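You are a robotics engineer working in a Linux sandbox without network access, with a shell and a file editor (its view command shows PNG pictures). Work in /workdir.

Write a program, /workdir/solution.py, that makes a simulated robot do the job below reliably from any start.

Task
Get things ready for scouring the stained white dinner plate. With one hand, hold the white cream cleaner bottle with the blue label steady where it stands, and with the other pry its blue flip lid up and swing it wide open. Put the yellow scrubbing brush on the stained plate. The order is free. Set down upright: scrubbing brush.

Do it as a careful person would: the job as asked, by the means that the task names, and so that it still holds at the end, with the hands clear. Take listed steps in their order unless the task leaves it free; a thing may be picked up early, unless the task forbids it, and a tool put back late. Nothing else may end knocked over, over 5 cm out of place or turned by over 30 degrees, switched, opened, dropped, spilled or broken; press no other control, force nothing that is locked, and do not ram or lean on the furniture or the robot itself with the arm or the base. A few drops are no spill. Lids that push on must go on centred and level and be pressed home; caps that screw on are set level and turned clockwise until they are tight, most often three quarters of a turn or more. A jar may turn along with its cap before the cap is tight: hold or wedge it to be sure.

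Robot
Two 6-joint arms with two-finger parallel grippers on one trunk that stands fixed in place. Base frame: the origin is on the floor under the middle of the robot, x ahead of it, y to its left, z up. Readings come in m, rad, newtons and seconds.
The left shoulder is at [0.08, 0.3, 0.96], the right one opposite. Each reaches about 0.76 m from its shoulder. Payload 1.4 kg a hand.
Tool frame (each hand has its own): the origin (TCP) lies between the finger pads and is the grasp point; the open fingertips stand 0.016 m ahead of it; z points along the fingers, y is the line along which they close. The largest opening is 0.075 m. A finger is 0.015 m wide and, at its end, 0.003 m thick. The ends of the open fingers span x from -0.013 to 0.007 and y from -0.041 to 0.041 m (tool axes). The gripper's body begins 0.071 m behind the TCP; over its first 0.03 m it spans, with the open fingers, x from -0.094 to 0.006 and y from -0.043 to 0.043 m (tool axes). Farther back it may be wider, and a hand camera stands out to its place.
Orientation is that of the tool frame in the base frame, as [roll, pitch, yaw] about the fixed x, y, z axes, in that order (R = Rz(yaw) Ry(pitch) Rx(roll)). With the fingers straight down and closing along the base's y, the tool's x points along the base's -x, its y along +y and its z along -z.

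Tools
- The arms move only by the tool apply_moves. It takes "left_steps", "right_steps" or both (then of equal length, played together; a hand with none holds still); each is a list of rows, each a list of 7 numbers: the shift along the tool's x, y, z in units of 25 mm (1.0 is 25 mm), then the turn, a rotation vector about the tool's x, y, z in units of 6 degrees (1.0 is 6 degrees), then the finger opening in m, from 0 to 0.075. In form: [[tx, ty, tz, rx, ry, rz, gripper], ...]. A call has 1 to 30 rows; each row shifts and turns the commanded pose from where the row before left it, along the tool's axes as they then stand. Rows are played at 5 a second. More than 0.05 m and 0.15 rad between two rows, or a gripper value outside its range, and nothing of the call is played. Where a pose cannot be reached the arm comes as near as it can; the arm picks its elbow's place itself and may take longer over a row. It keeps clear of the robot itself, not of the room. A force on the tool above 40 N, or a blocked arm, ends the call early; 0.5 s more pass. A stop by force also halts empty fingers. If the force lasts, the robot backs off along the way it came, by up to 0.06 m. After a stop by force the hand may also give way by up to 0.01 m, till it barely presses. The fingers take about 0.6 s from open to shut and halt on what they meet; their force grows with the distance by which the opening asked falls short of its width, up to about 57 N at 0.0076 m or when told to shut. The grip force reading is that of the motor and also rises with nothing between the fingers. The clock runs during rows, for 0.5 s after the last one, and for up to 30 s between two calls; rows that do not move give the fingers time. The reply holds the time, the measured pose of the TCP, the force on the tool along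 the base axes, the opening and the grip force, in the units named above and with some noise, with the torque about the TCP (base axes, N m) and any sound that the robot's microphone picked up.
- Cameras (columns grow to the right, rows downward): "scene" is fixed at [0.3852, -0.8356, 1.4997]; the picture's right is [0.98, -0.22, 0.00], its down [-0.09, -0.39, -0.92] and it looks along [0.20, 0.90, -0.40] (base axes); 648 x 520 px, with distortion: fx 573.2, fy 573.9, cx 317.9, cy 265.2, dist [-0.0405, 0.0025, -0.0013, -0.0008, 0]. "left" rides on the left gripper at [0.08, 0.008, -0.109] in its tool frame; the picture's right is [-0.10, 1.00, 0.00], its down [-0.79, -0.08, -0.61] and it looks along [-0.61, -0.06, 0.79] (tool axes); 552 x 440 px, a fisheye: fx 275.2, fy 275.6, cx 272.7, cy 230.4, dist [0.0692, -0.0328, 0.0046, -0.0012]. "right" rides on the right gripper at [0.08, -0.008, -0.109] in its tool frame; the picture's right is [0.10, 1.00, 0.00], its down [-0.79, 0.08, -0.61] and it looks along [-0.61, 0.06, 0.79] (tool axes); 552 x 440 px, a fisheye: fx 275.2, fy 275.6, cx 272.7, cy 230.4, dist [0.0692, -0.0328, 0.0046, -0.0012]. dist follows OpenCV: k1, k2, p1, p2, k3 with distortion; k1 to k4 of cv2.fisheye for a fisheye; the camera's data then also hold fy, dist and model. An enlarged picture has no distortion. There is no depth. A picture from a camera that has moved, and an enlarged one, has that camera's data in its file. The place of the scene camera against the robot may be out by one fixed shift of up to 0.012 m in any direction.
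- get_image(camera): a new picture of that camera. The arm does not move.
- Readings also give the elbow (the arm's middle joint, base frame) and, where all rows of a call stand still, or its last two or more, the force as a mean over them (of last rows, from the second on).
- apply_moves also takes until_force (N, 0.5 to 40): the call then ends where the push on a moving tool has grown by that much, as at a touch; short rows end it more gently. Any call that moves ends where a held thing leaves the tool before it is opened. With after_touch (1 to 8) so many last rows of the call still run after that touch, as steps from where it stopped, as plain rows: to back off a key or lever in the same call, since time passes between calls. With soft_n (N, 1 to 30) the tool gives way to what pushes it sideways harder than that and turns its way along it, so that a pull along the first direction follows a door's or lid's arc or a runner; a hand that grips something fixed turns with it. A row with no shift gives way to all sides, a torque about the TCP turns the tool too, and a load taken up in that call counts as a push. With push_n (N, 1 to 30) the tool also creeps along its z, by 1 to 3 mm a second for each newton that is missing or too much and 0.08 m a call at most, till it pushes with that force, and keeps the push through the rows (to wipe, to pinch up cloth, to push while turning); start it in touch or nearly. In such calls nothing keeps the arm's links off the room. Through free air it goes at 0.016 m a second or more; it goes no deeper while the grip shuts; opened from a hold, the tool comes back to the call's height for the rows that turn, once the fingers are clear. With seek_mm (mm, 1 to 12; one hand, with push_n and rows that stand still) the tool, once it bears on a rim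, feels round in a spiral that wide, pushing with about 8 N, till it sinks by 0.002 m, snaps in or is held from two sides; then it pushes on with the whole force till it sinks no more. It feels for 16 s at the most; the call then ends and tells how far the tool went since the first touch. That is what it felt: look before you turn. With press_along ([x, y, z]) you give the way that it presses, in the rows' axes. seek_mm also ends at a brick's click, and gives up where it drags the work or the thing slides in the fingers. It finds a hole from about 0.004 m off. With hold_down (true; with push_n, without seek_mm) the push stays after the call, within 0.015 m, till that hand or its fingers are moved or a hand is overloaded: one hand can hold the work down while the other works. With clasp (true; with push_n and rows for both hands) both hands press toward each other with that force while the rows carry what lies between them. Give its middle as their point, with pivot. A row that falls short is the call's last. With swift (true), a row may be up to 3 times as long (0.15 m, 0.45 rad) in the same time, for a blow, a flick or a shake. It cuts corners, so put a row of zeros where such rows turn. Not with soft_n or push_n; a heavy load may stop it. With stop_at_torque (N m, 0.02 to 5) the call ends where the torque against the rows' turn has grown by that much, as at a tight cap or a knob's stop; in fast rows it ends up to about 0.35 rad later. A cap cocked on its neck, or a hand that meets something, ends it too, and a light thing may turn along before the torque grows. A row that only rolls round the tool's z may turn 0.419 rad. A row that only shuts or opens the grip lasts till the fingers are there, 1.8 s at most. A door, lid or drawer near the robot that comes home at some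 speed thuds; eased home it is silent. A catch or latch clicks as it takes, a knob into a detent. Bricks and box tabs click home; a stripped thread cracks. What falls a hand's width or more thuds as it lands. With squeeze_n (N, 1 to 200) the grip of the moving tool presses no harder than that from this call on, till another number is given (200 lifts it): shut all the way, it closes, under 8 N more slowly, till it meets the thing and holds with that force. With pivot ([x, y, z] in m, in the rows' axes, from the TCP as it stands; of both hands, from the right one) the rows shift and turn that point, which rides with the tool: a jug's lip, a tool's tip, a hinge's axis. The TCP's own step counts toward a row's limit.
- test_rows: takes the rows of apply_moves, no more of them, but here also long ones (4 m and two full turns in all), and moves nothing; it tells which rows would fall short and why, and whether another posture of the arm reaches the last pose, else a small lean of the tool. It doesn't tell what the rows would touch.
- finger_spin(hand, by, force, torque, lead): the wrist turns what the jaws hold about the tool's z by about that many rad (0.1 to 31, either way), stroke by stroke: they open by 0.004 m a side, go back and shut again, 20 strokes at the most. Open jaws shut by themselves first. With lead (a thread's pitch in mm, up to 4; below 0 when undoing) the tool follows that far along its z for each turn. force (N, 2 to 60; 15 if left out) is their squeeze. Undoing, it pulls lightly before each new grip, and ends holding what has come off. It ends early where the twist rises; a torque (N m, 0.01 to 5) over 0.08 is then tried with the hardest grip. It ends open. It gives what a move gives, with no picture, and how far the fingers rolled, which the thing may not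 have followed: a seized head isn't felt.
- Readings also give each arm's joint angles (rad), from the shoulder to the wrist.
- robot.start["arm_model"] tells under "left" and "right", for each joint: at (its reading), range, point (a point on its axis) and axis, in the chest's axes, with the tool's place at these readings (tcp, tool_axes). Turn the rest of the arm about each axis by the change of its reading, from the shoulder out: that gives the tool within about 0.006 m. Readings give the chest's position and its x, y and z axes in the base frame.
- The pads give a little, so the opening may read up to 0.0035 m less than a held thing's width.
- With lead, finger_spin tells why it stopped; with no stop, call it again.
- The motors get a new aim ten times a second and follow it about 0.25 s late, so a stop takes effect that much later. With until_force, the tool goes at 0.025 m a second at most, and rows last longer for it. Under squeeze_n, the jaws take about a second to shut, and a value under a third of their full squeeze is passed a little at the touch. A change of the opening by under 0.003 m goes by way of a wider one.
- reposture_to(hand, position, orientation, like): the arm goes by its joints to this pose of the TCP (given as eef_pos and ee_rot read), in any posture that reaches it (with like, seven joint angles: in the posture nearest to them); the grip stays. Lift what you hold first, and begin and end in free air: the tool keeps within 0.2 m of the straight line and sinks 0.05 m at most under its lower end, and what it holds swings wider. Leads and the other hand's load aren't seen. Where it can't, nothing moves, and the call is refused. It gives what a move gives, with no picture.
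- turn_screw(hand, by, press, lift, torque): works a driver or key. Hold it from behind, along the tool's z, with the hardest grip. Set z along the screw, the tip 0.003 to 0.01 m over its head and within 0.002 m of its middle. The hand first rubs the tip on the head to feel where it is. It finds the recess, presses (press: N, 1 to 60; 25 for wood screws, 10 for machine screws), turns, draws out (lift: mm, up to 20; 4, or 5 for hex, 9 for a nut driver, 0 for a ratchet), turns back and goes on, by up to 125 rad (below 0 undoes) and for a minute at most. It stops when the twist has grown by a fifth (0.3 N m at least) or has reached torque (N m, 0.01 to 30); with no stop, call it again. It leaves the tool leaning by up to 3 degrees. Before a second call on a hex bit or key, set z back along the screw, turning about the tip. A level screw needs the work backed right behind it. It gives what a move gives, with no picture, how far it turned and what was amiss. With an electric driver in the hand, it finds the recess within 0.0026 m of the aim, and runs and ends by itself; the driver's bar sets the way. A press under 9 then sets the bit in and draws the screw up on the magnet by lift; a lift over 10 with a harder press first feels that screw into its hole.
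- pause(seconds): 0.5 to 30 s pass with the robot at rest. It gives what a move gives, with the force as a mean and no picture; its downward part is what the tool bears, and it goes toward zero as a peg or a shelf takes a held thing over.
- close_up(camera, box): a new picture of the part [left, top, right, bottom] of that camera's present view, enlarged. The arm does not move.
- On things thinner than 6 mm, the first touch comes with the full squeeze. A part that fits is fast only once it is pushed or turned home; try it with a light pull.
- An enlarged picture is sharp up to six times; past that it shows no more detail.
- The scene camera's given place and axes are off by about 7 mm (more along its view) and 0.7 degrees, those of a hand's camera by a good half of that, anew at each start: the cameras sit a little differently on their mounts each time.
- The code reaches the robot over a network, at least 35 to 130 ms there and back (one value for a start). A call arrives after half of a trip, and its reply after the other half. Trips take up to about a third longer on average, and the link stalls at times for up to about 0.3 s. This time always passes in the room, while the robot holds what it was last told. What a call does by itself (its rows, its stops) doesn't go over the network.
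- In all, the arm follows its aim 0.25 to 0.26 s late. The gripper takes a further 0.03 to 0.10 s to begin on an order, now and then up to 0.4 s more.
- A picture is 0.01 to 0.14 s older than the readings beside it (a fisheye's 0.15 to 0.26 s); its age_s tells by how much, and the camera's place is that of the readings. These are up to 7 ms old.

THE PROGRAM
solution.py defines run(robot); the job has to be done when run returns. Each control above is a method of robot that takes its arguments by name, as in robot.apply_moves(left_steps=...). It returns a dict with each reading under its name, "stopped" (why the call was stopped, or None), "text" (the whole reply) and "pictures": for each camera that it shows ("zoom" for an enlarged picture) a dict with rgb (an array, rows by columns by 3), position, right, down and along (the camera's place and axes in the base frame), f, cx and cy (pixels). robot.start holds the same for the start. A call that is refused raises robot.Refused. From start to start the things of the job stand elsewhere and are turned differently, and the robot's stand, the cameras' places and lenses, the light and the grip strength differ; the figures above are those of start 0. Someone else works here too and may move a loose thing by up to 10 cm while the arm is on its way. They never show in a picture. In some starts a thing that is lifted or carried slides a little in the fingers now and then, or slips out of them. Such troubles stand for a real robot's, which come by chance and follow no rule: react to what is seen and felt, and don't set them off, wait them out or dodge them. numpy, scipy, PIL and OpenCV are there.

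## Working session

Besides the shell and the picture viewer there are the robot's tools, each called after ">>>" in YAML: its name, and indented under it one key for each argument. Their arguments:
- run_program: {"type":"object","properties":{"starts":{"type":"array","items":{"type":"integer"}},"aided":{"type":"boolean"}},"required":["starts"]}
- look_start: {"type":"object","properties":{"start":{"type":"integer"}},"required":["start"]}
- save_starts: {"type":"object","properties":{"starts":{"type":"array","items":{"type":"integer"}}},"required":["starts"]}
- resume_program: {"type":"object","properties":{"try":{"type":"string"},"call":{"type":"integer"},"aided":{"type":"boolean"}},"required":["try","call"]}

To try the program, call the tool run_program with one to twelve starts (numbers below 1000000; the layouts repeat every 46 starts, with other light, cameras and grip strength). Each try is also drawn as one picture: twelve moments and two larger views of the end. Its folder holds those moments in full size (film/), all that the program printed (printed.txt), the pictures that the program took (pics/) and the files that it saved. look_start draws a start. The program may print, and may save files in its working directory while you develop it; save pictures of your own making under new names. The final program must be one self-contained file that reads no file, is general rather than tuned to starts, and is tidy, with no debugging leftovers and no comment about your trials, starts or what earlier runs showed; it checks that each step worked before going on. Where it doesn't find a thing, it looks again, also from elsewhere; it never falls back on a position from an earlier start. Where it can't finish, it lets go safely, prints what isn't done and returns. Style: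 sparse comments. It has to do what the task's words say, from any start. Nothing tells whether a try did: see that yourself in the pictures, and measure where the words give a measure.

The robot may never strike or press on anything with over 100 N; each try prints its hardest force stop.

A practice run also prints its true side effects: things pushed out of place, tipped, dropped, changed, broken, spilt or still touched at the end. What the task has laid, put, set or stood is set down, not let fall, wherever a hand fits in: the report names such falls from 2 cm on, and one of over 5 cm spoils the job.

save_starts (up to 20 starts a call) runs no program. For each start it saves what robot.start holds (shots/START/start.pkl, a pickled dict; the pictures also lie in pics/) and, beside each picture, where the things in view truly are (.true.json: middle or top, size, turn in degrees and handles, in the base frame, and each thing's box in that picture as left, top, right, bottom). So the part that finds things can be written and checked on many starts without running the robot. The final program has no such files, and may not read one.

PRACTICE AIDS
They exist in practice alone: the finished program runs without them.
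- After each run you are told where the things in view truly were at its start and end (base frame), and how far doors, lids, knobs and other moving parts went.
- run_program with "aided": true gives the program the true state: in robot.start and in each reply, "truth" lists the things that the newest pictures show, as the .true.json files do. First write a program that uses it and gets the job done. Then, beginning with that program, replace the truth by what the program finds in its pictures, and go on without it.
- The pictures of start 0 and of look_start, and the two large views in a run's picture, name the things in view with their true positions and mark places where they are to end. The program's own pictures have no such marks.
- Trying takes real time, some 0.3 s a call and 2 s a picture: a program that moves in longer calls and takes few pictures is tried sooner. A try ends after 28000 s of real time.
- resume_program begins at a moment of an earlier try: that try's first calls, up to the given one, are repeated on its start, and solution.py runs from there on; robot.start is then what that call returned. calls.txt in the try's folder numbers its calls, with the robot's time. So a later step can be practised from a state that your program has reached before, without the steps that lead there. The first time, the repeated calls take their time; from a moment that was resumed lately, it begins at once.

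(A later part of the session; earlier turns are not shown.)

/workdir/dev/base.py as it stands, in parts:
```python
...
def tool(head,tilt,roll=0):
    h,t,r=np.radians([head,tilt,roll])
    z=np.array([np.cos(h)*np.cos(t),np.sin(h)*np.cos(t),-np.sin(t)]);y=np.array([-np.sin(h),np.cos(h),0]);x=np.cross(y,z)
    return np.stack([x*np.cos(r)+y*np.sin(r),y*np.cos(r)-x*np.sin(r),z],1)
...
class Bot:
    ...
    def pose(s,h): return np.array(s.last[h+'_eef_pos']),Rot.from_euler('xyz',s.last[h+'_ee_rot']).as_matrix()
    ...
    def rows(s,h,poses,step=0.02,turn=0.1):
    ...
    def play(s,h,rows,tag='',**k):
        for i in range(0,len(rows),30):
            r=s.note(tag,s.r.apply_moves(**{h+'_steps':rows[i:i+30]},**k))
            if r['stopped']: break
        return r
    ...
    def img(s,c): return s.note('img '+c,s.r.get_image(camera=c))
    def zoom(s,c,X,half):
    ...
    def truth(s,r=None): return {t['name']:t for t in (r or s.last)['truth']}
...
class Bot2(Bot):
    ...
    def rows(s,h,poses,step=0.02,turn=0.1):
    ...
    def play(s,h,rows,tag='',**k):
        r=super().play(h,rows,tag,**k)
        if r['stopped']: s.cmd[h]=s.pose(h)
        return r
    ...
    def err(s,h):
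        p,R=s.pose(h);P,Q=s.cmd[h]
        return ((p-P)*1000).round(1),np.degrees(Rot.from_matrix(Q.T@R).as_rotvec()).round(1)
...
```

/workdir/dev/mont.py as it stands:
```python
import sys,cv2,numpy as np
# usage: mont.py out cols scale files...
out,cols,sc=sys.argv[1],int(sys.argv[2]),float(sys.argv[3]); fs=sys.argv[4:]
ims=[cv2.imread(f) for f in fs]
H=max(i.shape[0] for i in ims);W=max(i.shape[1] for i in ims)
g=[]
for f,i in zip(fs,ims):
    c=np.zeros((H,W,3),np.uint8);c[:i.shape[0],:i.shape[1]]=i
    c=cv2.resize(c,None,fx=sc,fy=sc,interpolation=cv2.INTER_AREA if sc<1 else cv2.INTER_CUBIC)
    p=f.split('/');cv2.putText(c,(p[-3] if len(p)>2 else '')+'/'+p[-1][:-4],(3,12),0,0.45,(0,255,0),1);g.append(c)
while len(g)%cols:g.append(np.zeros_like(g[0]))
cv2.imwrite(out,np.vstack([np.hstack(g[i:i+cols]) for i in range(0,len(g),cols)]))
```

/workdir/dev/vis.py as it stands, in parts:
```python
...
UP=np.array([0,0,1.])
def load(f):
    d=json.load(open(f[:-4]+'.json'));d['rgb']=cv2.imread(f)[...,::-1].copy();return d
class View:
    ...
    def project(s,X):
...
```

View /workdir/dev/m.png

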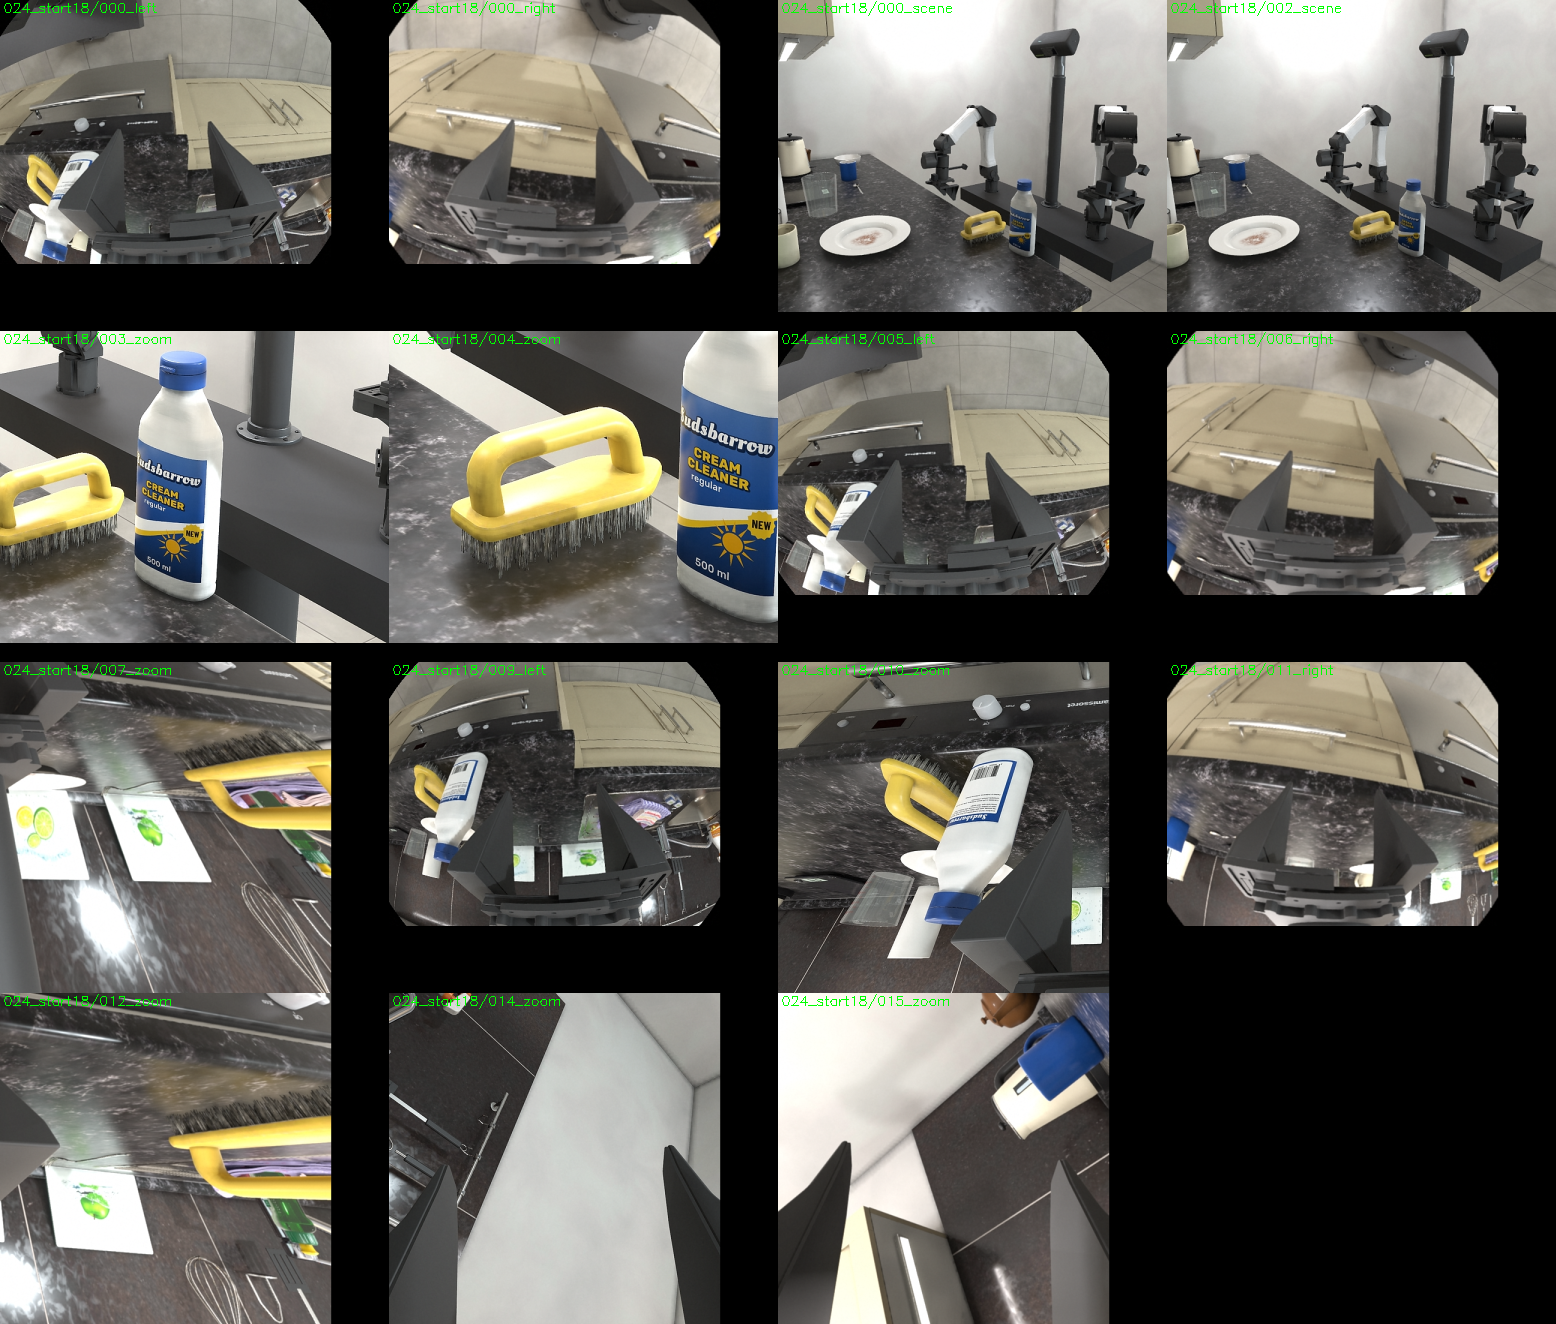

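```bash
cd /workdir; python3 - <<'E'
import pickle
L=pickle.load(open('runs/024_start18/log.pkl','rb'))
for n,t,r in L:
    if t=='both': print(r['text'][:900].split('truth')[0]);print();break
s=pickle.load(open('shots/18/start.pkl','rb'));print({k:s[k] for k in s if 'eef' in k or 'rot' in k or 'angles' in k})
import numpy as np
print({tuple(np.round(pickle.load(open(f'shots/{s}/start.pkl','rb'))['right_eef_pos'],2).tolist()) for s in range(46)})
E
```

```text
time: 0.9
left_eef_pos: [0.2367, 0.4624, 1.0344]
left_ee_rot: [3.134, 0.0, -3.136]
left_contact_force: [-1.8, -1.4, -2.0]
left_torque: [0.04, -0.04, 0.01]
left_opening: 0.075
left_grip_force: 0.0
left_joint angles: [-0.632, 0.024, 0.0, 1.585, 1.529, 1.576, -0.627]
left_elbow: [0.0808, 0.3158, 1.2239]
left hand out of reach, approached as far as the arm can: row 1 (row 1: joint 4 at its end (1 is at the shoulder); short by 0.01 m and 0.017 rad)
right_eef_pos: [0.2734, -0.3009, 0.889]
right_ee_rot: [-3.142, -0.004, 3.142]
right_contact_force: [4.9, -0.1, 0.9]
right_torque: [-0.03, 0.01, 0.0]
right_opening: 0.075
right_grip_force: 0.0
right_joint angles: [-0.003, 0.017, 0.0, 2.178, 0.949, 1.571, -0.003]
right_elbow: [0.0849, -0.3001, 1.2242]
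left joints allow a turn about the tool's z of: [1.047, -2.618]
right joints allow a turn about the tool's z of: [2.094, -2.094]
chest position: [-0.00

{'left_eef_pos': [0.2367, 0.4625, 1.0344], 'left_ee_rot': [3.135, 0.0, -3.135], 'left_joint angles': [-0.632, 0.024, 0.0, 1.585, 1.529, 1.576, -0.627], 'right_eef_pos': [0.3026, -0.3004, 0.8845], 'right_ee_rot': [-3.142, -0.013, 3.142], 'right_joint angles': [-0.002, 0.14, 0.0, 2.066, 0.948, 1.571, -0.002]}
{(0.31, -0.3, 0.88), (0.24, -0.46, 1.03), (0.4, -0.3, 0.89), (0.3, -0.3, 0.88), (0.3, -0.24, 0.88), (0.4, -0.3, 0.88)}
```

```bash
cd /workdir; python3 - <<'E'
import pickle
L=pickle.load(open('runs/024_start18/log.pkl','rb'))
for n,t,r in L:
    if t=='both': print({k:v for k,v in r.items() if k not in('text','truth') and not any(w in k for w in('eef','rot','force','torque','elbow','chest','angles','opening'))}); print([l[:200] for l in r['text'].split('\n') if l.split(':')[0] not in r])
E
```

```text
{'stopped': None, 'time': 0.9, 'left hand out of reach, approached as far as the arm can': 'row 1 (row 1: joint 4 at its end (1 is at the shoulder); short by 0.01 m and 0.017 rad)', "left joints allow a turn about the tool's z of": [1.047, -2.618], "right joints allow a turn about the tool's z of": [2.094, -2.094]}
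[]
{'stopped': None, 'time': 2.4, "left joints allow a turn about the tool's z of": [1.396, -2.793], "right joints allow a turn about the tool's z of": [2.094, -2.094]}
[]
{'stopped': None, 'time': 5.4, 'right hand out of reach, approached as far as the arm can': "row 11 (row 11: the arm can't take that pose from this posture; short by 0.004 m and 0.052 rad)", "left joints allow a turn about the tool's z of": [1.222, -2.618], "right joints allow a turn about the tool's z of": [1.745, -1.571]}
[]
```

```bash
cd /workdir; cat > dev/exp.py <<'E'
def both(b,f):
    for h,g in(('left',1),('right',-1)):
        r=b.play(h,b.rows(h,f(g,b.cmd[h][0]),0.04,0.14))
        if np.abs(b.err(h)[0]).max()>10: print(h,b.err(h),[v for k,v in r.items() if 'reach' in k]);b.cmd[h]=b.pose(h)
def run(robot):
    b=Bot2(robot);T=b.truth()
    json.dump(list(T.values()),open('truth.json','w'))
    B=np.array(T['cream cleaner']['centre']);S=np.array(T['scrubbing brush']['centre'])
    both(b,lambda g,p:[([min(p[0],0.27),p[1],max(p[2],0.93)],tool(0,80)),([0.26,p[1],1.05],tool(0,65)),([0.27,0.3*g,1.15],tool(-25*g,48))])
    b.img('scene');b.zoom('scene',B,0.17);b.zoom('scene',S,0.13)
    for h in('left','right'): b.img(h)
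    b.zoom('right',S,0.15)
    both(b,lambda g,p:[([0.27,0.3*g,1.22],tool(-25*g,28))])
    for h in('left','right'): b.img(h);b.zoom(h,B,0.15)
    both(b,lambda g,p:[([0.27,0.38*g,1.25],tool(15*g,10)),([0.22,0.52*g,1.28],tool(60*g,-15))])
    for h in('left','right'):
        p,R=b.pose(h);b.zoom(h,p+R@[0,0,0.01],0.055)
E
cat dev/base.py dev/vis.py dev/exp.py > solution.py
```

```text
(no output)
```

>>> run_program:
  starts: [18]
  aided: true

```text
start 18: the program ran to its end; ended at 14 s after 18 calls; force stops 0; side effects: none; picture: runs/025_start18/film.png
truly, at the start (base frame, m): cream cleaner middle [0.393, 0.281, 1.003], turned 98.0 degrees; cream cleaner flip lid middle [0.393, 0.281, 1.11], turned to -0.0 degrees (shut 0.0, open 150.0); scrubbing brush middle [0.433, 0.156, 0.942], turned -180.0 degrees; dinner plate middle [0.751, -0.033, 0.912], turned 179.0 degrees; dishwasher start button middle [0.395, -0.06, 0.771], slid to -0.0 (shut 0.0, open 0.002); middle cupboard drawer middle [0.606, -0.386, 0.771], slid to 0.0 (shut 0.0, open 0.473); dishwasher power button middle [0.395, 0.28, 0.771], slid to -0.0 (shut 0.0, open 0.002); dishwasher program dial middle [0.386, 0.22, 0.777], turned to 0.0 degrees (shut 0.0, open 240.0); teaspoon middle [0.65, -0.55, 0.907], turned -90.0 degrees
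truly, at the end (base frame, m): cream cleaner middle [0.393, 0.281, 1.003], turned 98.0 degrees; cream cleaner flip lid middle [0.393, 0.281, 1.11], turned to -0.0 degrees (shut 0.0, open 150.0); scrubbing brush middle [0.433, 0.156, 0.942], turned -180.0 degrees; dinner plate middle [0.751, -0.033, 0.912], turned 179.0 degrees
truly, parts that move: cream cleaner flip lid turns from 0 (shut) to 150 (open) degrees: -0 at the start, -0 to -0 on the way, -0 at the end; dishwasher start button slides from 0 (shut) to 2 (open) mm: -0 at the start, -0 to -0 on the way, -0 at the end; middle cupboard drawer slides from 0 (shut) to 473 (open) mm: 0 at the start, 0 to 0 on the way, 0 at the end; dishwasher power button slides from 0 (shut) to 2 (open) mm: -0 at the start, -0 to -0 on the way, -0 at the end; dishwasher program dial turns from 0 (shut) to 240 (open) degrees: 0 at the start, 0 to 0 on the way, 0 at the end
```

```bash
cd /workdir; rm -rf runs/024*; d=$(ls -d runs/* | tail -1); python3 dev/mont.py dev/m.png 4 0.6 $(ls $d/pics/*.png | tail -12)
```

```text
(no output)
```

View /workdir/dev/m.png

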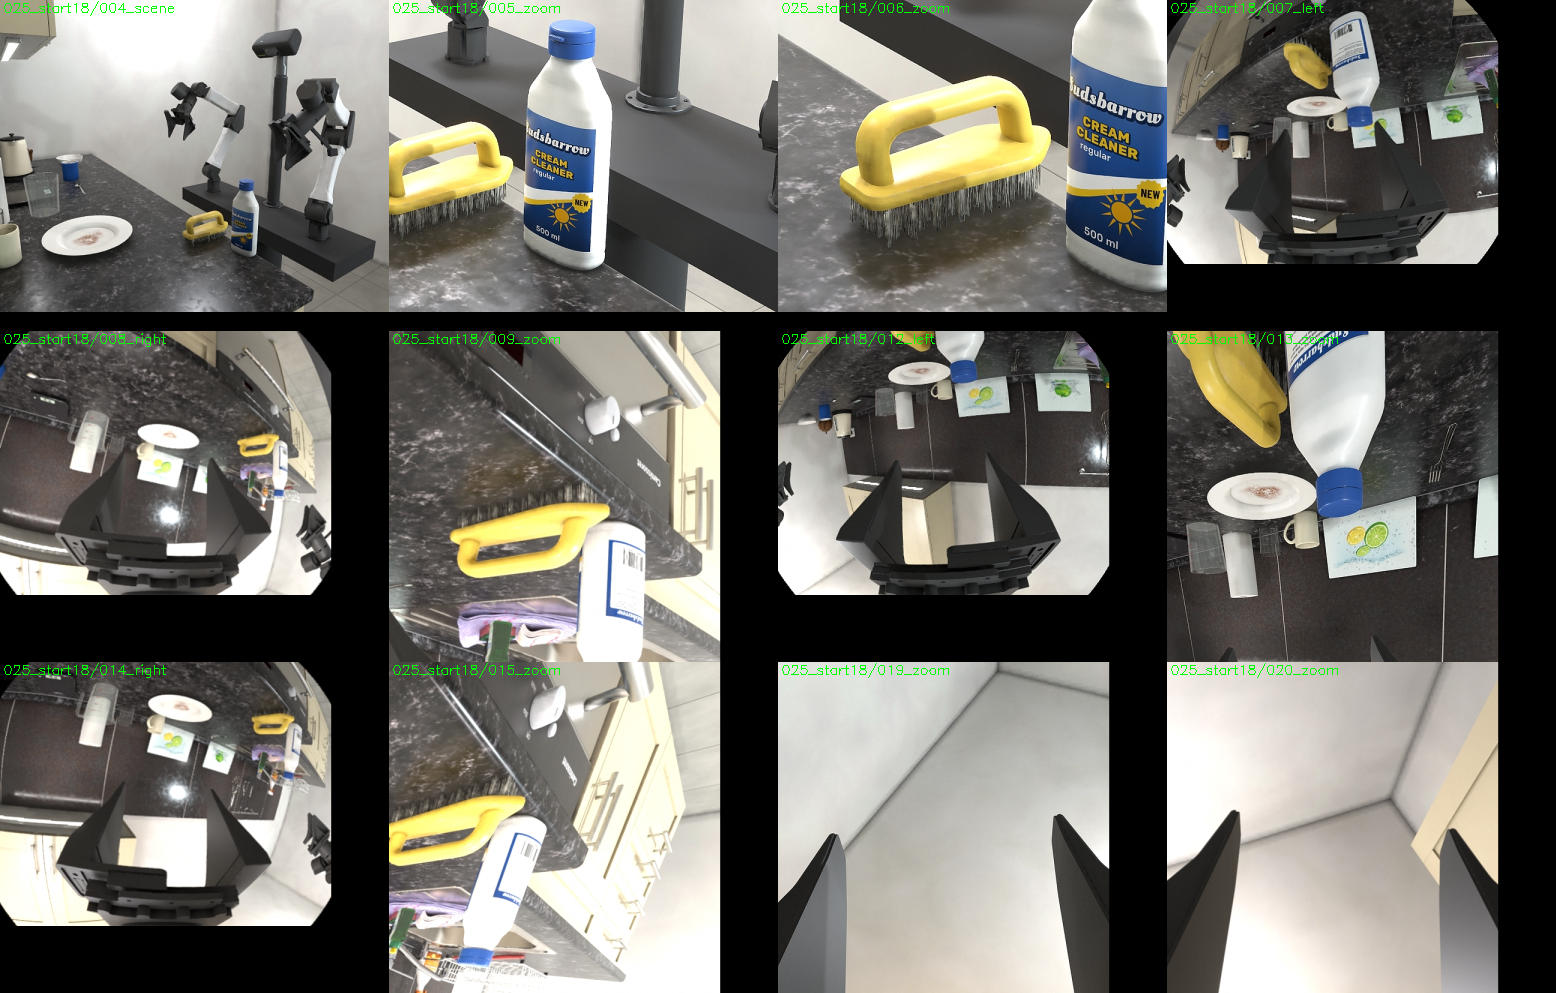

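```bash
cd /workdir; python3 - <<'E'
s=open('dev/exp.py').read()
s=s.replace("""    b.zoom('right',S,0.15)
    both(b,lambda g,p:[([0.27,0.3*g,1.22],tool(-25*g,28))])
    for h in('left','right'): b.img(h);b.zoom(h,B,0.15)
""","""    for h in('left','right'): b.zoom(h,B,0.15);b.zoom(h,S,0.14)
""")
open('dev/exp.py','w').write(s)
E
cat dev/base.py dev/vis.py dev/exp.py > solution.py; python3 -m py_compile solution.py
```

```text
(no output)
```

>>> run_program:
  starts: [47,48,49,51,52,73,88,60,66,53,57,74]
  aided: true

```text
start 47: the program ran to its end; ended at 13 s after 15 calls; force stops 0; side effects: none; picture: runs/026_start47/film.png
truly, at the start (base frame, m): cream cleaner middle [0.497, 0.098, 1.003], turned 26.0 degrees; cream cleaner flip lid middle [0.497, 0.098, 1.11], turned to -0.0 degrees (shut 0.0, open 150.0); scrubbing brush middle [0.562, -0.091, 0.942], turned 33.0 degrees; dinner plate middle [0.82, -0.229, 0.912], turned -90.0 degrees; dishwasher start button middle [0.445, -0.26, 0.771], slid to -0.0 (shut 0.0, open 0.002); dishwasher power button middle [0.445, 0.08, 0.771], slid to -0.0 (shut 0.0, open 0.002); dishwasher program dial middle [0.436, 0.02, 0.777], turned to 0.0 degrees (shut 0.0, open 240.0)
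truly, at the end (base frame, m): cream cleaner middle [0.497, 0.098, 1.003], turned 26.0 degrees; cream cleaner flip lid middle [0.497, 0.098, 1.11], turned to -0.0 degrees (shut 0.0, open 150.0); scrubbing brush middle [0.562, -0.091, 0.942], turned 33.0 degrees; dinner plate middle [0.82, -0.229, 0.912], turned -90.0 degrees
truly, parts that move: cream cleaner flip lid turns from 0 (shut) to 150 (open) degrees: -0 at the start, -0 to -0 on the way, -0 at the end; dishwasher start button slides from 0 (shut) to 2 (open) mm: -0 at the start, -0 to -0 on the way, -0 at the end; dishwasher power button slides from 0 (shut) to 2 (open) mm: -0 at the start, -0 to -0 on the way, -0 at the end; dishwasher program dial turns from 0 (shut) to 240 (open) degrees: 0 at the start, 0 to 0 on the way, 0 at the end

start 48: the program ran to its end; ended at 14 s after 15 calls; force stops 0; side effects: none; picture: runs/026_start48/film.png
truly, at the start (base frame, m): cream cleaner middle [0.592, 0.163, 1.003], turned 71.0 degrees; cream cleaner flip lid middle [0.592, 0.163, 1.11], turned to -0.0 degrees (shut 0.0, open 150.0); scrubbing brush middle [0.549, -0.143, 0.942], turned -46.0 degrees; dinner plate middle [0.823, -0.181, 0.912], turned -78.0 degrees; dishwasher start button middle [0.495, -0.21, 0.771], slid to -0.0 (shut 0.0, open 0.002); dishwasher power button middle [0.495, 0.13, 0.771], slid to -0.0 (shut 0.0, open 0.002); dishwasher program dial middle [0.486, 0.07, 0.777], turned to 0.0 degrees (shut 0.0, open 240.0); middle cupboard drawer middle [0.706, -0.536, 0.771], slid to 0.0 (shut 0.0, open 0.473)
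truly, at the end (base frame, m): cream cleaner middle [0.592, 0.163, 1.003], turned 71.0 degrees; cream cleaner flip lid middle [0.592, 0.163, 1.11], turned to -0.0 degrees (shut 0.0, open 150.0); scrubbing brush middle [0.549, -0.143, 0.942], turned -46.0 degrees; dinner plate middle [0.823, -0.181, 0.912], turned -78.0 degrees
truly, parts that move: cream cleaner flip lid turns from 0 (shut) to 150 (open) degrees: -0 at the start, -0 to -0 on the way, -0 at the end; dishwasher start button slides from 0 (shut) to 2 (open) mm: -0 at the start, -0 to -0 on the way, -0 at the end; dishwasher power button slides from 0 (shut) to 2 (open) mm: -0 at the start, -0 to -0 on the way, -0 at the end; dishwasher program dial turns from 0 (shut) to 240 (open) degrees: 0 at the start, 0 to 0 on the way, 0 at the end; middle cupboard drawer slides from 0 (shut) to 473 (open) mm: 0 at the start, 0 to 0 on the way, 0 at the end

start 49: the program ran to its end; ended at 12 s after 15 calls; force stops 0; side effects: none; picture: runs/026_start49/film.png
truly, at the start (base frame, m): cream cleaner middle [0.498, 0.051, 1.003], turned 23.0 degrees; cream cleaner flip lid middle [0.498, 0.051, 1.11], turned to -0.0 degrees (shut 0.0, open 150.0); scrubbing brush middle [0.434, -0.127, 0.942], turned -58.0 degrees; dinner plate middle [0.72, -0.077, 0.912], turned -90.0 degrees; dishwasher power button middle [0.345, 0.18, 0.771], slid to -0.0 (shut 0.0, open 0.002); dishwasher program dial middle [0.336, 0.12, 0.777], turned to 0.0 degrees (shut 0.0, open 240.0); dishwasher start button middle [0.345, -0.16, 0.771], slid to -0.0 (shut 0.0, open 0.002); middle cupboard drawer middle [0.556, -0.486, 0.771], slid to 0.0 (shut 0.0, open 0.473); teaspoon middle [0.6, -0.65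, 0.907], turned -90.0 degrees
truly, at the end (base frame, m): cream cleaner middle [0.498, 0.051, 1.003], turned 23.0 degrees; cream cleaner flip lid middle [0.498, 0.051, 1.11], turned to -0.0 degrees (shut 0.0, open 150.0); scrubbing brush middle [0.434, -0.127, 0.942], turned -58.0 degrees; dinner plate middle [0.72, -0.077, 0.912], turned -90.0 degrees
truly, parts that move: cream cleaner flip lid turns from 0 (shut) to 150 (open) degrees: -0 at the start, -0 to -0 on the way, -0 at the end; dishwasher power button slides from 0 (shut) to 2 (open) mm: -0 at the start, -0 to -0 on the way, -0 at the end; dishwasher program dial turns from 0 (shut) to 240 (open) degrees: 0 at the start, 0 to 0 on the way, 0 at the end; dishwasher start button slides from 0 (shut) to 2 (open) mm: -0 at the start, -0 to -0 on the way, -0 at the end; middle cupboard drawer slides from 0 (shut) to 473 (open) mm: 0 at the start, 0 to 0 on the way, 0 at the end

start 51: the program ran to its end; ended at 13 s after 15 calls; force stops 0; side effects: none; picture: runs/026_start51/film.png
truly, at the start (base frame, m): cream cleaner middle [0.522, 0.207, 1.003], turned 86.0 degrees; cream cleaner flip lid middle [0.522, 0.207, 1.11], turned to -0.0 degrees (shut 0.0, open 150.0); scrubbing brush middle [0.514, -0.081, 0.942], turned -138.0 degrees; dinner plate middle [0.82, -0.194, 0.912], turned -90.0 degrees; dishwasher power button middle [0.445, 0.28, 0.771], slid to -0.0 (shut 0.0, open 0.002); dishwasher program dial middle [0.436, 0.22, 0.777], turned to 0.0 degrees (shut 0.0, open 240.0); dishwasher start button middle [0.445, -0.06, 0.771], slid to -0.0 (shut 0.0, open 0.002); middle cupboard drawer middle [0.656, -0.386, 0.771], slid to 0.0 (shut 0.0, open 0.473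)
truly, at the end (base frame, m): cream cleaner middle [0.522, 0.207, 1.003], turned 86.0 degrees; cream cleaner flip lid middle [0.522, 0.207, 1.11], turned to -0.0 degrees (shut 0.0, open 150.0); scrubbing brush middle [0.514, -0.081, 0.942], turned -138.0 degrees; dinner plate middle [0.82, -0.194, 0.912], turned -90.0 degrees
truly, parts that move: cream cleaner flip lid turns from 0 (shut) to 150 (open) degrees: -0 at the start, -0 to -0 on the way, -0 at the end; dishwasher power button slides from 0 (shut) to 2 (open) mm: -0 at the start, -0 to -0 on the way, -0 at the end; dishwasher program dial turns from 0 (shut) to 240 (open) degrees: 0 at the start, 0 to 0 on the way, 0 at the end; dishwasher start button slides from 0 (shut) to 2 (open) mm: -0 at the start, -0 to -0 on the way, -0 at the end; middle cupboard drawer slides from 0 (shut) to 473 (open) mm: 0 at the start, 0 to 0 on the way, 0 at the end

start 52: the program ran to its end; ended at 13 s after 15 calls; force stops 0; side effects: none; picture: runs/026_start52/film.png
truly, at the start (base frame, m): cream cleaner middle [0.564, 0.151, 1.003], turned 169.0 degrees; cream cleaner flip lid middle [0.564, 0.151, 1.11], turned to -0.0 degrees (shut 0.0, open 150.0); scrubbing brush middle [0.467, 0.016, 0.942], turned -153.0 degrees; dinner plate middle [0.72, -0.085, 0.912], turned -90.0 degrees; dishwasher program dial middle [0.336, 0.32, 0.777], turned to 0.0 degrees (shut 0.0, open 240.0); dishwasher power button middle [0.345, 0.38, 0.771], slid to -0.0 (shut 0.0, open 0.002); dishwasher start button middle [0.345, 0.04, 0.771], slid to -0.0 (shut 0.0, open 0.002); teaspoon middle [0.6, -0.45, 0.907], turned -90.0 degrees; mug middle [0.6, -0.668, 0.947], turned -90.0 degrees
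truly, at the end (base frame, m): cream cleaner middle [0.564, 0.151, 1.003], turned 169.0 degrees; cream cleaner flip lid middle [0.564, 0.151, 1.11], turned to -0.0 degrees (shut 0.0, open 150.0); scrubbing brush middle [0.467, 0.016, 0.942], turned -153.0 degrees; dinner plate middle [0.72, -0.085, 0.912], turned -90.0 degrees
truly, parts that move: cream cleaner flip lid turns from 0 (shut) to 150 (open) degrees: -0 at the start, -0 to -0 on the way, -0 at the end; dishwasher program dial turns from 0 (shut) to 240 (open) degrees: 0 at the start, 0 to 0 on the way, 0 at the end; dishwasher power button slides from 0 (shut) to 2 (open) mm: -0 at the start, -0 to -0 on the way, -0 at the end; dishwasher start button slides from 0 (shut) to 2 (open) mm: -0 at the start, -0 to -0 on the way, -0 at the end

start 73: the program ran to its end; ended at 12 s after 15 calls; force stops 0; side effects: none; picture: runs/026_start73/film.png
truly, at the start (base frame, m): cream cleaner middle [0.632, 0.268, 1.003], turned -62.0 degrees; cream cleaner flip lid middle [0.632, 0.268, 1.11], turned to -0.0 degrees (shut 0.0, open 150.0); scrubbing brush middle [0.573, -0.041, 0.942], turned -93.0 degrees; dinner plate middle [0.803, -0.082, 0.912], turned 86.0 degrees; dishwasher power button middle [0.445, 0.23, 0.771], slid to -0.0 (shut 0.0, open 0.002); dishwasher program dial middle [0.436, 0.17, 0.777], turned to 0.0 degrees (shut 0.0, open 240.0); dishwasher start button middle [0.445, -0.11, 0.771], slid to -0.0 (shut 0.0, open 0.002); middle cupboard drawer middle [0.656, -0.436, 0.771], slid to 0.0 (shut 0.0, open 0.473)
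truly, at the end (base frame, m): cream cleaner middle [0.632, 0.268, 1.003], turned -62.0 degrees; cream cleaner flip lid middle [0.632, 0.268, 1.11], turned to -0.0 degrees (shut 0.0, open 150.0); scrubbing brush middle [0.573, -0.041, 0.942], turned -93.0 degrees; dinner plate middle [0.803, -0.082, 0.912], turned 86.0 degrees
truly, parts that move: cream cleaner flip lid turns from 0 (shut) to 150 (open) degrees: -0 at the start, -0 to -0 on the way, -0 at the end; dishwasher power button slides from 0 (shut) to 2 (open) mm: -0 at the start, -0 to -0 on the way, -0 at the end; dishwasher program dial turns from 0 (shut) to 240 (open) degrees: 0 at the start, 0 to 0 on the way, 0 at the end; dishwasher start button slides from 0 (shut) to 2 (open) mm: -0 at the start, -0 to -0 on the way, -0 at the end; middle cupboard drawer slides from 0 (shut) to 473 (open) mm: 0 at the start, 0 to 0 on the way, 0 at the end

start 88: the program ran to its end; ended at 14 s after 15 calls; force stops 0; side effects: none; picture: runs/026_start88/film.png
truly, at the start (base frame, m): cream cleaner middle [0.64, -0.118, 1.003], turned -47.0 degrees; cream cleaner flip lid middle [0.64, -0.118, 1.11], turned to -0.0 degrees (shut 0.0, open 150.0); scrubbing brush middle [0.471, -0.336, 0.942], turned 32.0 degrees; dinner plate middle [0.622, -0.609, 0.912], turned -135.0 degrees; dishwasher program dial middle [0.464, -0.223, 0.777], turned to 0.0 degrees (shut 0.0, open 240.0); dishwasher start button middle [0.272, -0.428, 0.771], slid to -0.0 (shut 0.0, open 0.002); dishwasher power button middle [0.512, -0.187, 0.771], slid to -0.0 (shut 0.0, open 0.002)
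truly, at the end (base frame, m): cream cleaner middle [0.64, -0.118, 1.003], turned -47.0 degrees; cream cleaner flip lid middle [0.64, -0.118, 1.11], turned to -0.0 degrees (shut 0.0, open 150.0); scrubbing brush middle [0.471, -0.336, 0.942], turned 32.0 degrees; dinner plate middle [0.622, -0.609, 0.912], turned -135.0 degrees
truly, parts that move: cream cleaner flip lid turns from 0 (shut) to 150 (open) degrees: -0 at the start, -0 to -0 on the way, -0 at the end; dishwasher program dial turns from 0 (shut) to 240 (open) degrees: 0 at the start, 0 to 0 on the way, 0 at the end; dishwasher start button slides from 0 (shut) to 2 (open) mm: -0 at the start, -0 to -0 on the way, -0 at the end; dishwasher power button slides from 0 (shut) to 2 (open) mm: -0 at the start, -0 to -0 on the way, -0 at the end

start 60: the program ran to its end; ended at 15 s after 15 calls; force stops 0; side effects: none; picture: runs/026_start60/film.png
truly, at the start (base frame, m): cream cleaner middle [0.588, 0.196, 1.003], turned -145.0 degrees; cream cleaner flip lid middle [0.588, 0.196, 1.11], turned to -0.0 degrees (shut 0.0, open 150.0); scrubbing brush middle [0.514, -0.113, 0.942], turned 85.0 degrees; dinner plate middle [0.785, -0.166, 0.912], turned 94.0 degrees; dishwasher start button middle [0.495, -0.21, 0.771], slid to -0.0 (shut 0.0, open 0.002); dishwasher power button middle [0.495, 0.13, 0.771], slid to -0.0 (shut 0.0, open 0.002); dishwasher program dial middle [0.486, 0.07, 0.777], turned to 0.0 degrees (shut 0.0, open 240.0); middle cupboard drawer middle [0.706, -0.536, 0.771], slid to 0.0 (shut 0.0, open 0.473)
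truly, at the end (base frame, m): cream cleaner middle [0.588, 0.196, 1.003], turned -145.0 degrees; cream cleaner flip lid middle [0.588, 0.196, 1.11], turned to -0.0 degrees (shut 0.0, open 150.0); scrubbing brush middle [0.514, -0.113, 0.942], turned 85.0 degrees; dinner plate middle [0.785, -0.166, 0.912], turned 94.0 degrees
truly, parts that move: cream cleaner flip lid turns from 0 (shut) to 150 (open) degrees: -0 at the start, -0 to -0 on the way, -0 at the end; dishwasher start button slides from 0 (shut) to 2 (open) mm: -0 at the start, -0 to -0 on the way, -0 at the end; dishwasher power button slides from 0 (shut) to 2 (open) mm: -0 at the start, -0 to -0 on the way, -0 at the end; dishwasher program dial turns from 0 (shut) to 240 (open) degrees: 0 at the start, 0 to 0 on the way, 0 at the end; middle cupboard drawer slides from 0 (shut) to 473 (open) mm: 0 at the start, 0 to 0 on the way, 0 at the end

start 66: the program ran to its end; ended at 13 s after 15 calls; force stops 0; side effects: none; picture: runs/026_start66/film.png
truly, at the start (base frame, m): cream cleaner middle [0.605, 0.04, 1.003], turned 110.0 degrees; cream cleaner flip lid middle [0.605, 0.04, 1.11], turned to -0.0 degrees (shut 0.0, open 150.0); scrubbing brush middle [0.467, -0.019, 0.942], turned 101.0 degrees; dinner plate middle [0.82, -0.187, 0.912], turned -90.0 degrees; dishwasher power button middle [0.445, 0.28, 0.771], slid to -0.0 (shut 0.0, open 0.002); dishwasher program dial middle [0.436, 0.22, 0.777], turned to 0.0 degrees (shut 0.0, open 240.0); dishwasher start button middle [0.445, -0.06, 0.771], slid to -0.0 (shut 0.0, open 0.002); middle cupboard drawer middle [0.656, -0.386, 0.771], slid to 0.0 (shut 0.0, open 0.473)
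truly, at the end (base frame, m): cream cleaner middle [0.605, 0.04, 1.003], turned 110.0 degrees; cream cleaner flip lid middle [0.605, 0.04, 1.11], turned to -0.0 degrees (shut 0.0, open 150.0); scrubbing brush middle [0.467, -0.019, 0.942], turned 101.0 degrees; dinner plate middle [0.82, -0.187, 0.912], turned -90.0 degrees
truly, parts that move: cream cleaner flip lid turns from 0 (shut) to 150 (open) degrees: -0 at the start, -0 to -0 on the way, -0 at the end; dishwasher power button slides from 0 (shut) to 2 (open) mm: -0 at the start, -0 to -0 on the way, -0 at the end; dishwasher program dial turns from 0 (shut) to 240 (open) degrees: 0 at the start, 0 to 0 on the way, 0 at the end; dishwasher start button slides from 0 (shut) to 2 (open) mm: -0 at the start, -0 to -0 on the way, -0 at the end; middle cupboard drawer slides from 0 (shut) to 473 (open) mm: 0 at the start, 0 to 0 on the way, 0 at the end

start 53: the program ran to its end; ended at 13 s after 15 calls; force stops 0; side effects: none; picture: runs/026_start53/film.png
truly, at the start (base frame, m): cream cleaner middle [0.62, 0.137, 1.003], turned -43.0 degrees; cream cleaner flip lid middle [0.62, 0.137, 1.11], turned to -0.0 degrees (shut 0.0, open 150.0); scrubbing brush middle [0.565, -0.057, 0.942], turned -62.0 degrees; dinner plate middle [0.805, -0.113, 0.912], turned -2.0 degrees; dishwasher power button middle [0.445, 0.23, 0.771], slid to -0.0 (shut 0.0, open 0.002); dishwasher program dial middle [0.436, 0.17, 0.777], turned to 0.0 degrees (shut 0.0, open 240.0); dishwasher start button middle [0.445, -0.11, 0.771], slid to -0.0 (shut 0.0, open 0.002); middle cupboard drawer middle [0.656, -0.436, 0.771], slid to 0.0 (shut 0.0, open 0.473)
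truly, at the end (base frame, m): cream cleaner middle [0.62, 0.137, 1.003], turned -43.0 degrees; cream cleaner flip lid middle [0.62, 0.137, 1.11], turned to -0.0 degrees (shut 0.0, open 150.0); scrubbing brush middle [0.565, -0.057, 0.942], turned -62.0 degrees; dinner plate middle [0.805, -0.113, 0.912], turned -2.0 degrees
truly, parts that move: cream cleaner flip lid turns from 0 (shut) to 150 (open) degrees: -0 at the start, -0 to -0 on the way, -0 at the end; dishwasher power button slides from 0 (shut) to 2 (open) mm: -0 at the start, -0 to -0 on the way, -0 at the end; dishwasher program dial turns from 0 (shut) to 240 (open) degrees: 0 at the start, 0 to 0 on the way, 0 at the end; dishwasher start button slides from 0 (shut) to 2 (open) mm: -0 at the start, -0 to -0 on the way, -0 at the end; middle cupboard drawer slides from 0 (shut) to 473 (open) mm: 0 at the start, 0 to 0 on the way, 0 at the end

start 57: the program ran to its end; ended at 14 s after 15 calls; force stops 0; side effects: none; picture: runs/026_start57/film.png
truly, at the start (base frame, m): cream cleaner middle [0.43, 0.216, 1.003], turned 111.0 degrees; cream cleaner flip lid middle [0.43, 0.216, 1.11], turned to -0.0 degrees (shut 0.0, open 150.0); scrubbing brush middle [0.47, 0.047, 0.942], turned -178.0 degrees; dinner plate middle [0.74, -0.008, 0.912], turned -6.0 degrees; dishwasher power button middle [0.395, 0.23, 0.771], slid to -0.0 (shut 0.0, open 0.002); dishwasher start button middle [0.395, -0.11, 0.771], slid to -0.0 (shut 0.0, open 0.002); dishwasher program dial middle [0.386, 0.17, 0.777], turned to 0.0 degrees (shut 0.0, open 240.0); middle cupboard drawer middle [0.606, -0.436, 0.771], slid to 0.0 (shut 0.0, open 0.473)
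truly, at the end (base frame, m): cream cleaner middle [0.43, 0.216, 1.003], turned 111.0 degrees; cream cleaner flip lid middle [0.43, 0.216, 1.11], turned to -0.0 degrees (shut 0.0, open 150.0); scrubbing brush middle [0.47, 0.047, 0.942], turned -178.0 degrees; dinner plate middle [0.74, -0.008, 0.912], turned -6.0 degrees
truly, parts that move: cream cleaner flip lid turns from 0 (shut) to 150 (open) degrees: -0 at the start, -0 to -0 on the way, -0 at the end; dishwasher power button slides from 0 (shut) to 2 (open) mm: -0 at the start, -0 to -0 on the way, -0 at the end; dishwasher start button slides from 0 (shut) to 2 (open) mm: -0 at the start, -0 to -0 on the way, -0 at the end; dishwasher program dial turns from 0 (shut) to 240 (open) degrees: 0 at the start, 0 to 0 on the way, 0 at the end; middle cupboard drawer slides from 0 (shut) to 473 (open) mm: 0 at the start, 0 to 0 on the way, 0 at the end

start 74: the program ran to its end; ended at 13 s after 15 calls; force stops 0; side effects: none; picture: runs/026_start74/film.png
truly, at the start (base frame, m): cream cleaner middle [0.527, 0.098, 1.003], turned -103.0 degrees; cream cleaner flip lid middle [0.527, 0.098, 1.11], turned to -0.0 degrees (shut 0.0, open 150.0); scrubbing brush middle [0.578, -0.107, 0.942], turned 13.0 degrees; dinner plate middle [0.82, -0.154, 0.912], turned -90.0 degrees; dishwasher start button middle [0.445, -0.26, 0.771], slid to -0.0 (shut 0.0, open 0.002); dishwasher power button middle [0.445, 0.08, 0.771], slid to -0.0 (shut 0.0, open 0.002); dishwasher program dial middle [0.436, 0.02, 0.777], turned to 0.0 degrees (shut 0.0, open 240.0)
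truly, at the end (base frame, m): cream cleaner middle [0.527, 0.098, 1.003], turned -103.0 degrees; cream cleaner flip lid middle [0.527, 0.098, 1.11], turned to -0.0 degrees (shut 0.0, open 150.0); scrubbing brush middle [0.578, -0.107, 0.942], turned 13.0 degrees; dinner plate middle [0.82, -0.154, 0.912], turned -90.0 degrees
truly, parts that move: cream cleaner flip lid turns from 0 (shut) to 150 (open) degrees: -0 at the start, -0 to -0 on the way, -0 at the end; dishwasher start button slides from 0 (shut) to 2 (open) mm: -0 at the start, -0 to -0 on the way, -0 at the end; dishwasher power button slides from 0 (shut) to 2 (open) mm: -0 at the start, -0 to -0 on the way, -0 at the end; dishwasher program dial turns from 0 (shut) to 240 (open) degrees: 0 at the start, 0 to 0 on the way, 0 at the end
```

```bash
cd /workdir; ls runs/026_start47/pics/*.png | xargs -n1 basename | tr '\n' ' '; python3 dev/mont.py dev/m.png 6 0.5 $(for d in runs/026*; do ls $d/pics/*_right.png | tail -1;  done) $(for d in runs/026*; do ls $d/pics/*_scene.png | tail -1;  done)
```

```text
000_left.png 000_right.png 000_scene.png 004_scene.png 005_zoom.png 006_zoom.png 007_left.png 008_right.png 009_zoom.png 010_zoom.png 011_zoom.png 012_zoom.png 016_zoom.png 017_zoom.png 
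```

View /workdir/dev/m.png

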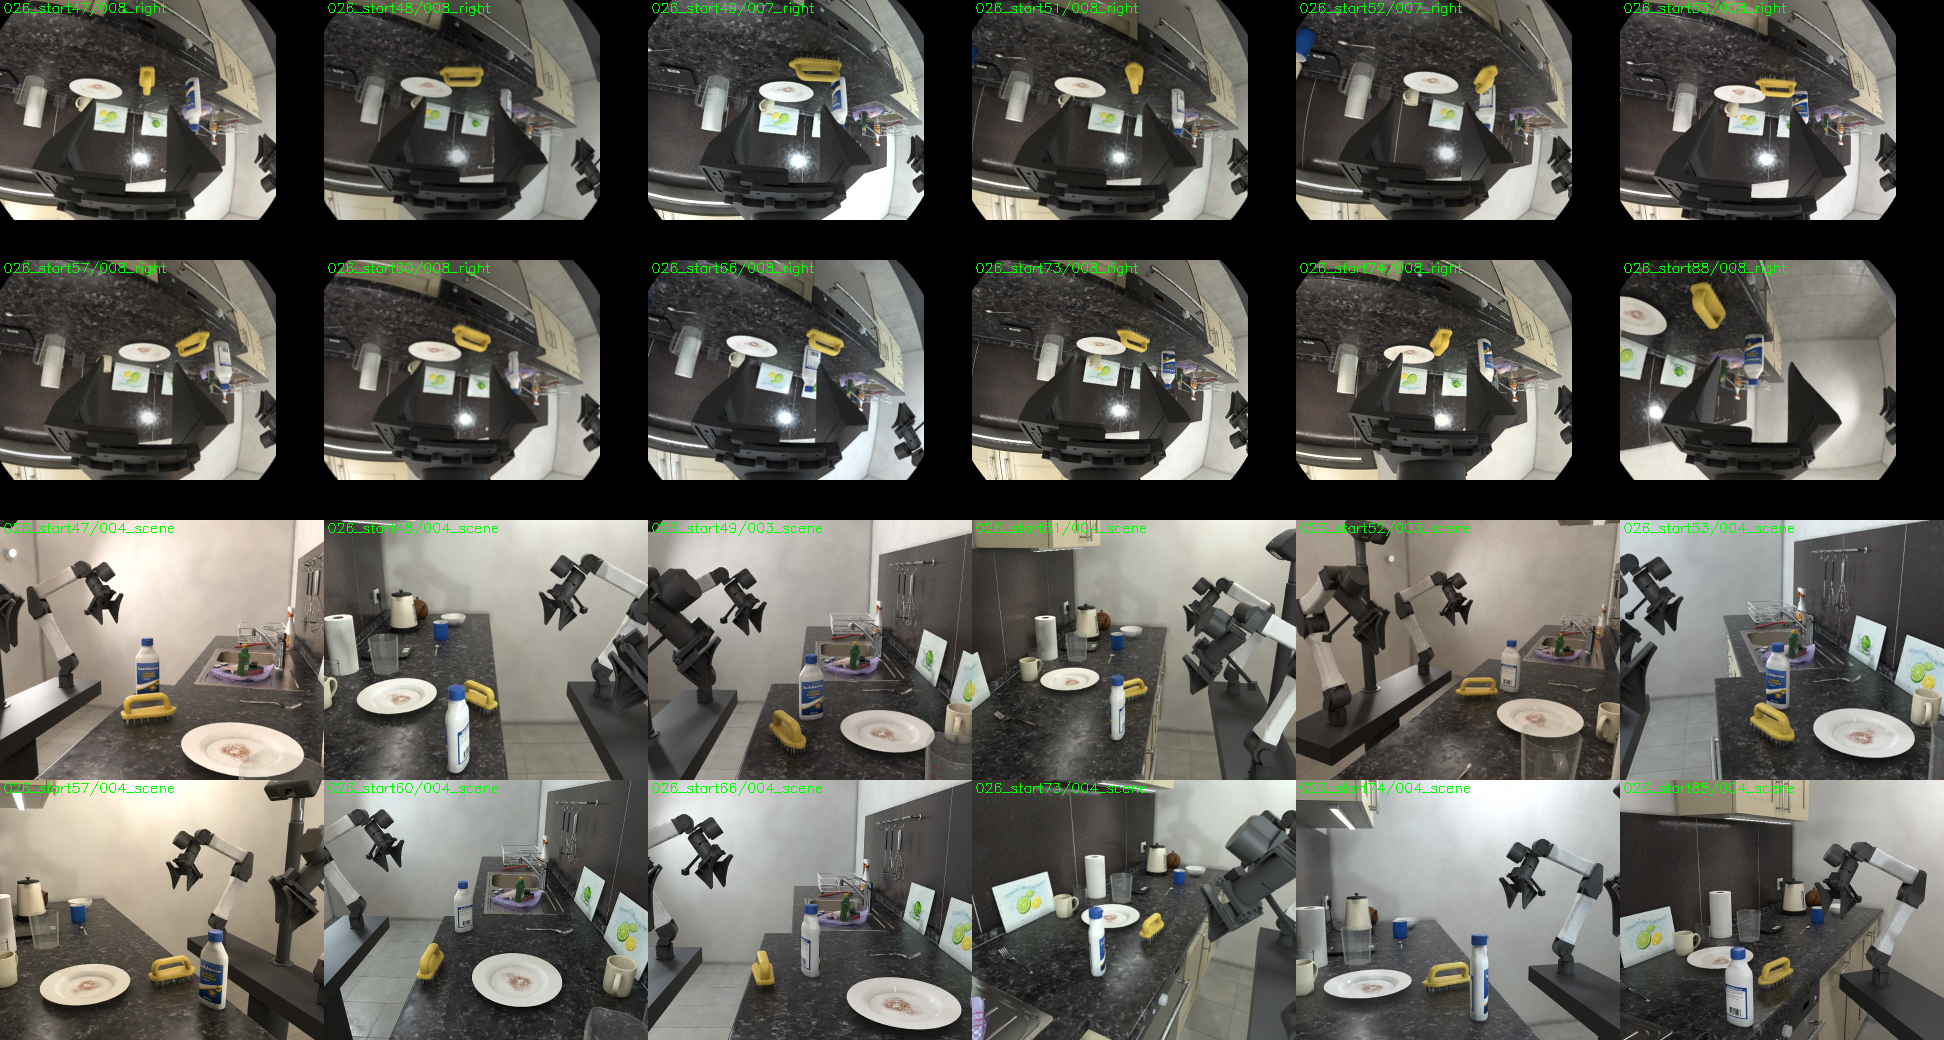

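```bash
cd /workdir; cat > dev/data.py <<'E'
import glob,json,numpy as np,sys
sys.path.insert(0,'/workdir/dev')
from vis import load
DATA={}
for d in sorted(glob.glob('/workdir/runs/026_*')):
    f=sorted(glob.glob(d+'/pics/*.png'))[3:]
    T={t['name']:t for t in json.load(open(d+'/truth.json'))}
    DATA[int(d.split('start')[1])]=dict(zip(['scene','sB','sS','left','right','lB','lS','rB','rS','lF','rF'],f),T=T)
E
cat > dev/t1.py <<'E'
import sys;sys.path.insert(0,'dev')
from vis import *
from data import DATA
def rect(v,c,ax,ay,w,h,s=3000):
    X,Y=np.meshgrid(np.arange(-w,w,1/s),-np.arange(-h,h,1/s))
    uv=v.project(c+X[...,None]*ax+Y[...,None]*ay).astype(np.float32)
    im=cv2.remap(v.rgb.astype(np.uint8),uv[...,0],uv[...,1],cv2.INTER_CUBIC)
    for k in np.arange(-0.1,0.11,0.01):
        x=int((k+w)*s);y=int((h-k)*s);cv2.line(im,(x,0),(x,12 if round(k*100)%5 else 25),(255,0,0));cv2.line(im,(0,y),(12 if round(k*100)%5 else 25,y),(255,0,0))
    return im
ims=[]
for s,k in((47,'sS'),(74,'sS'),(49,'rS'),(53,'rS')):
    D=DATA[s];t=D['T']['scrubbing brush'];a=np.radians(t['yaw']);ims.append(rect(View(load(D[k])),np.array(t['centre']),np.array([np.cos(a),np.sin(a),0]),UP,0.11,0.07))
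for s,k in((66,'sS'),(47,'rS')):
    D=DATA[s];t=D['T']['scrubbing brush'];a=np.radians(t['yaw']);ims.append(rect(View(load(D[k])),np.array(t['centre']),np.array([np.cos(a),np.sin(a),0]),np.array([-np.sin(a),np.cos(a),0]),0.11,0.07))
cv2.imwrite('dev/m.png',np.vstack([np.hstack(ims[i:i+2]) for i in(0,2,4)])[...,::-1])
E
python3 dev/t1.py
```

```text
(no output)
```

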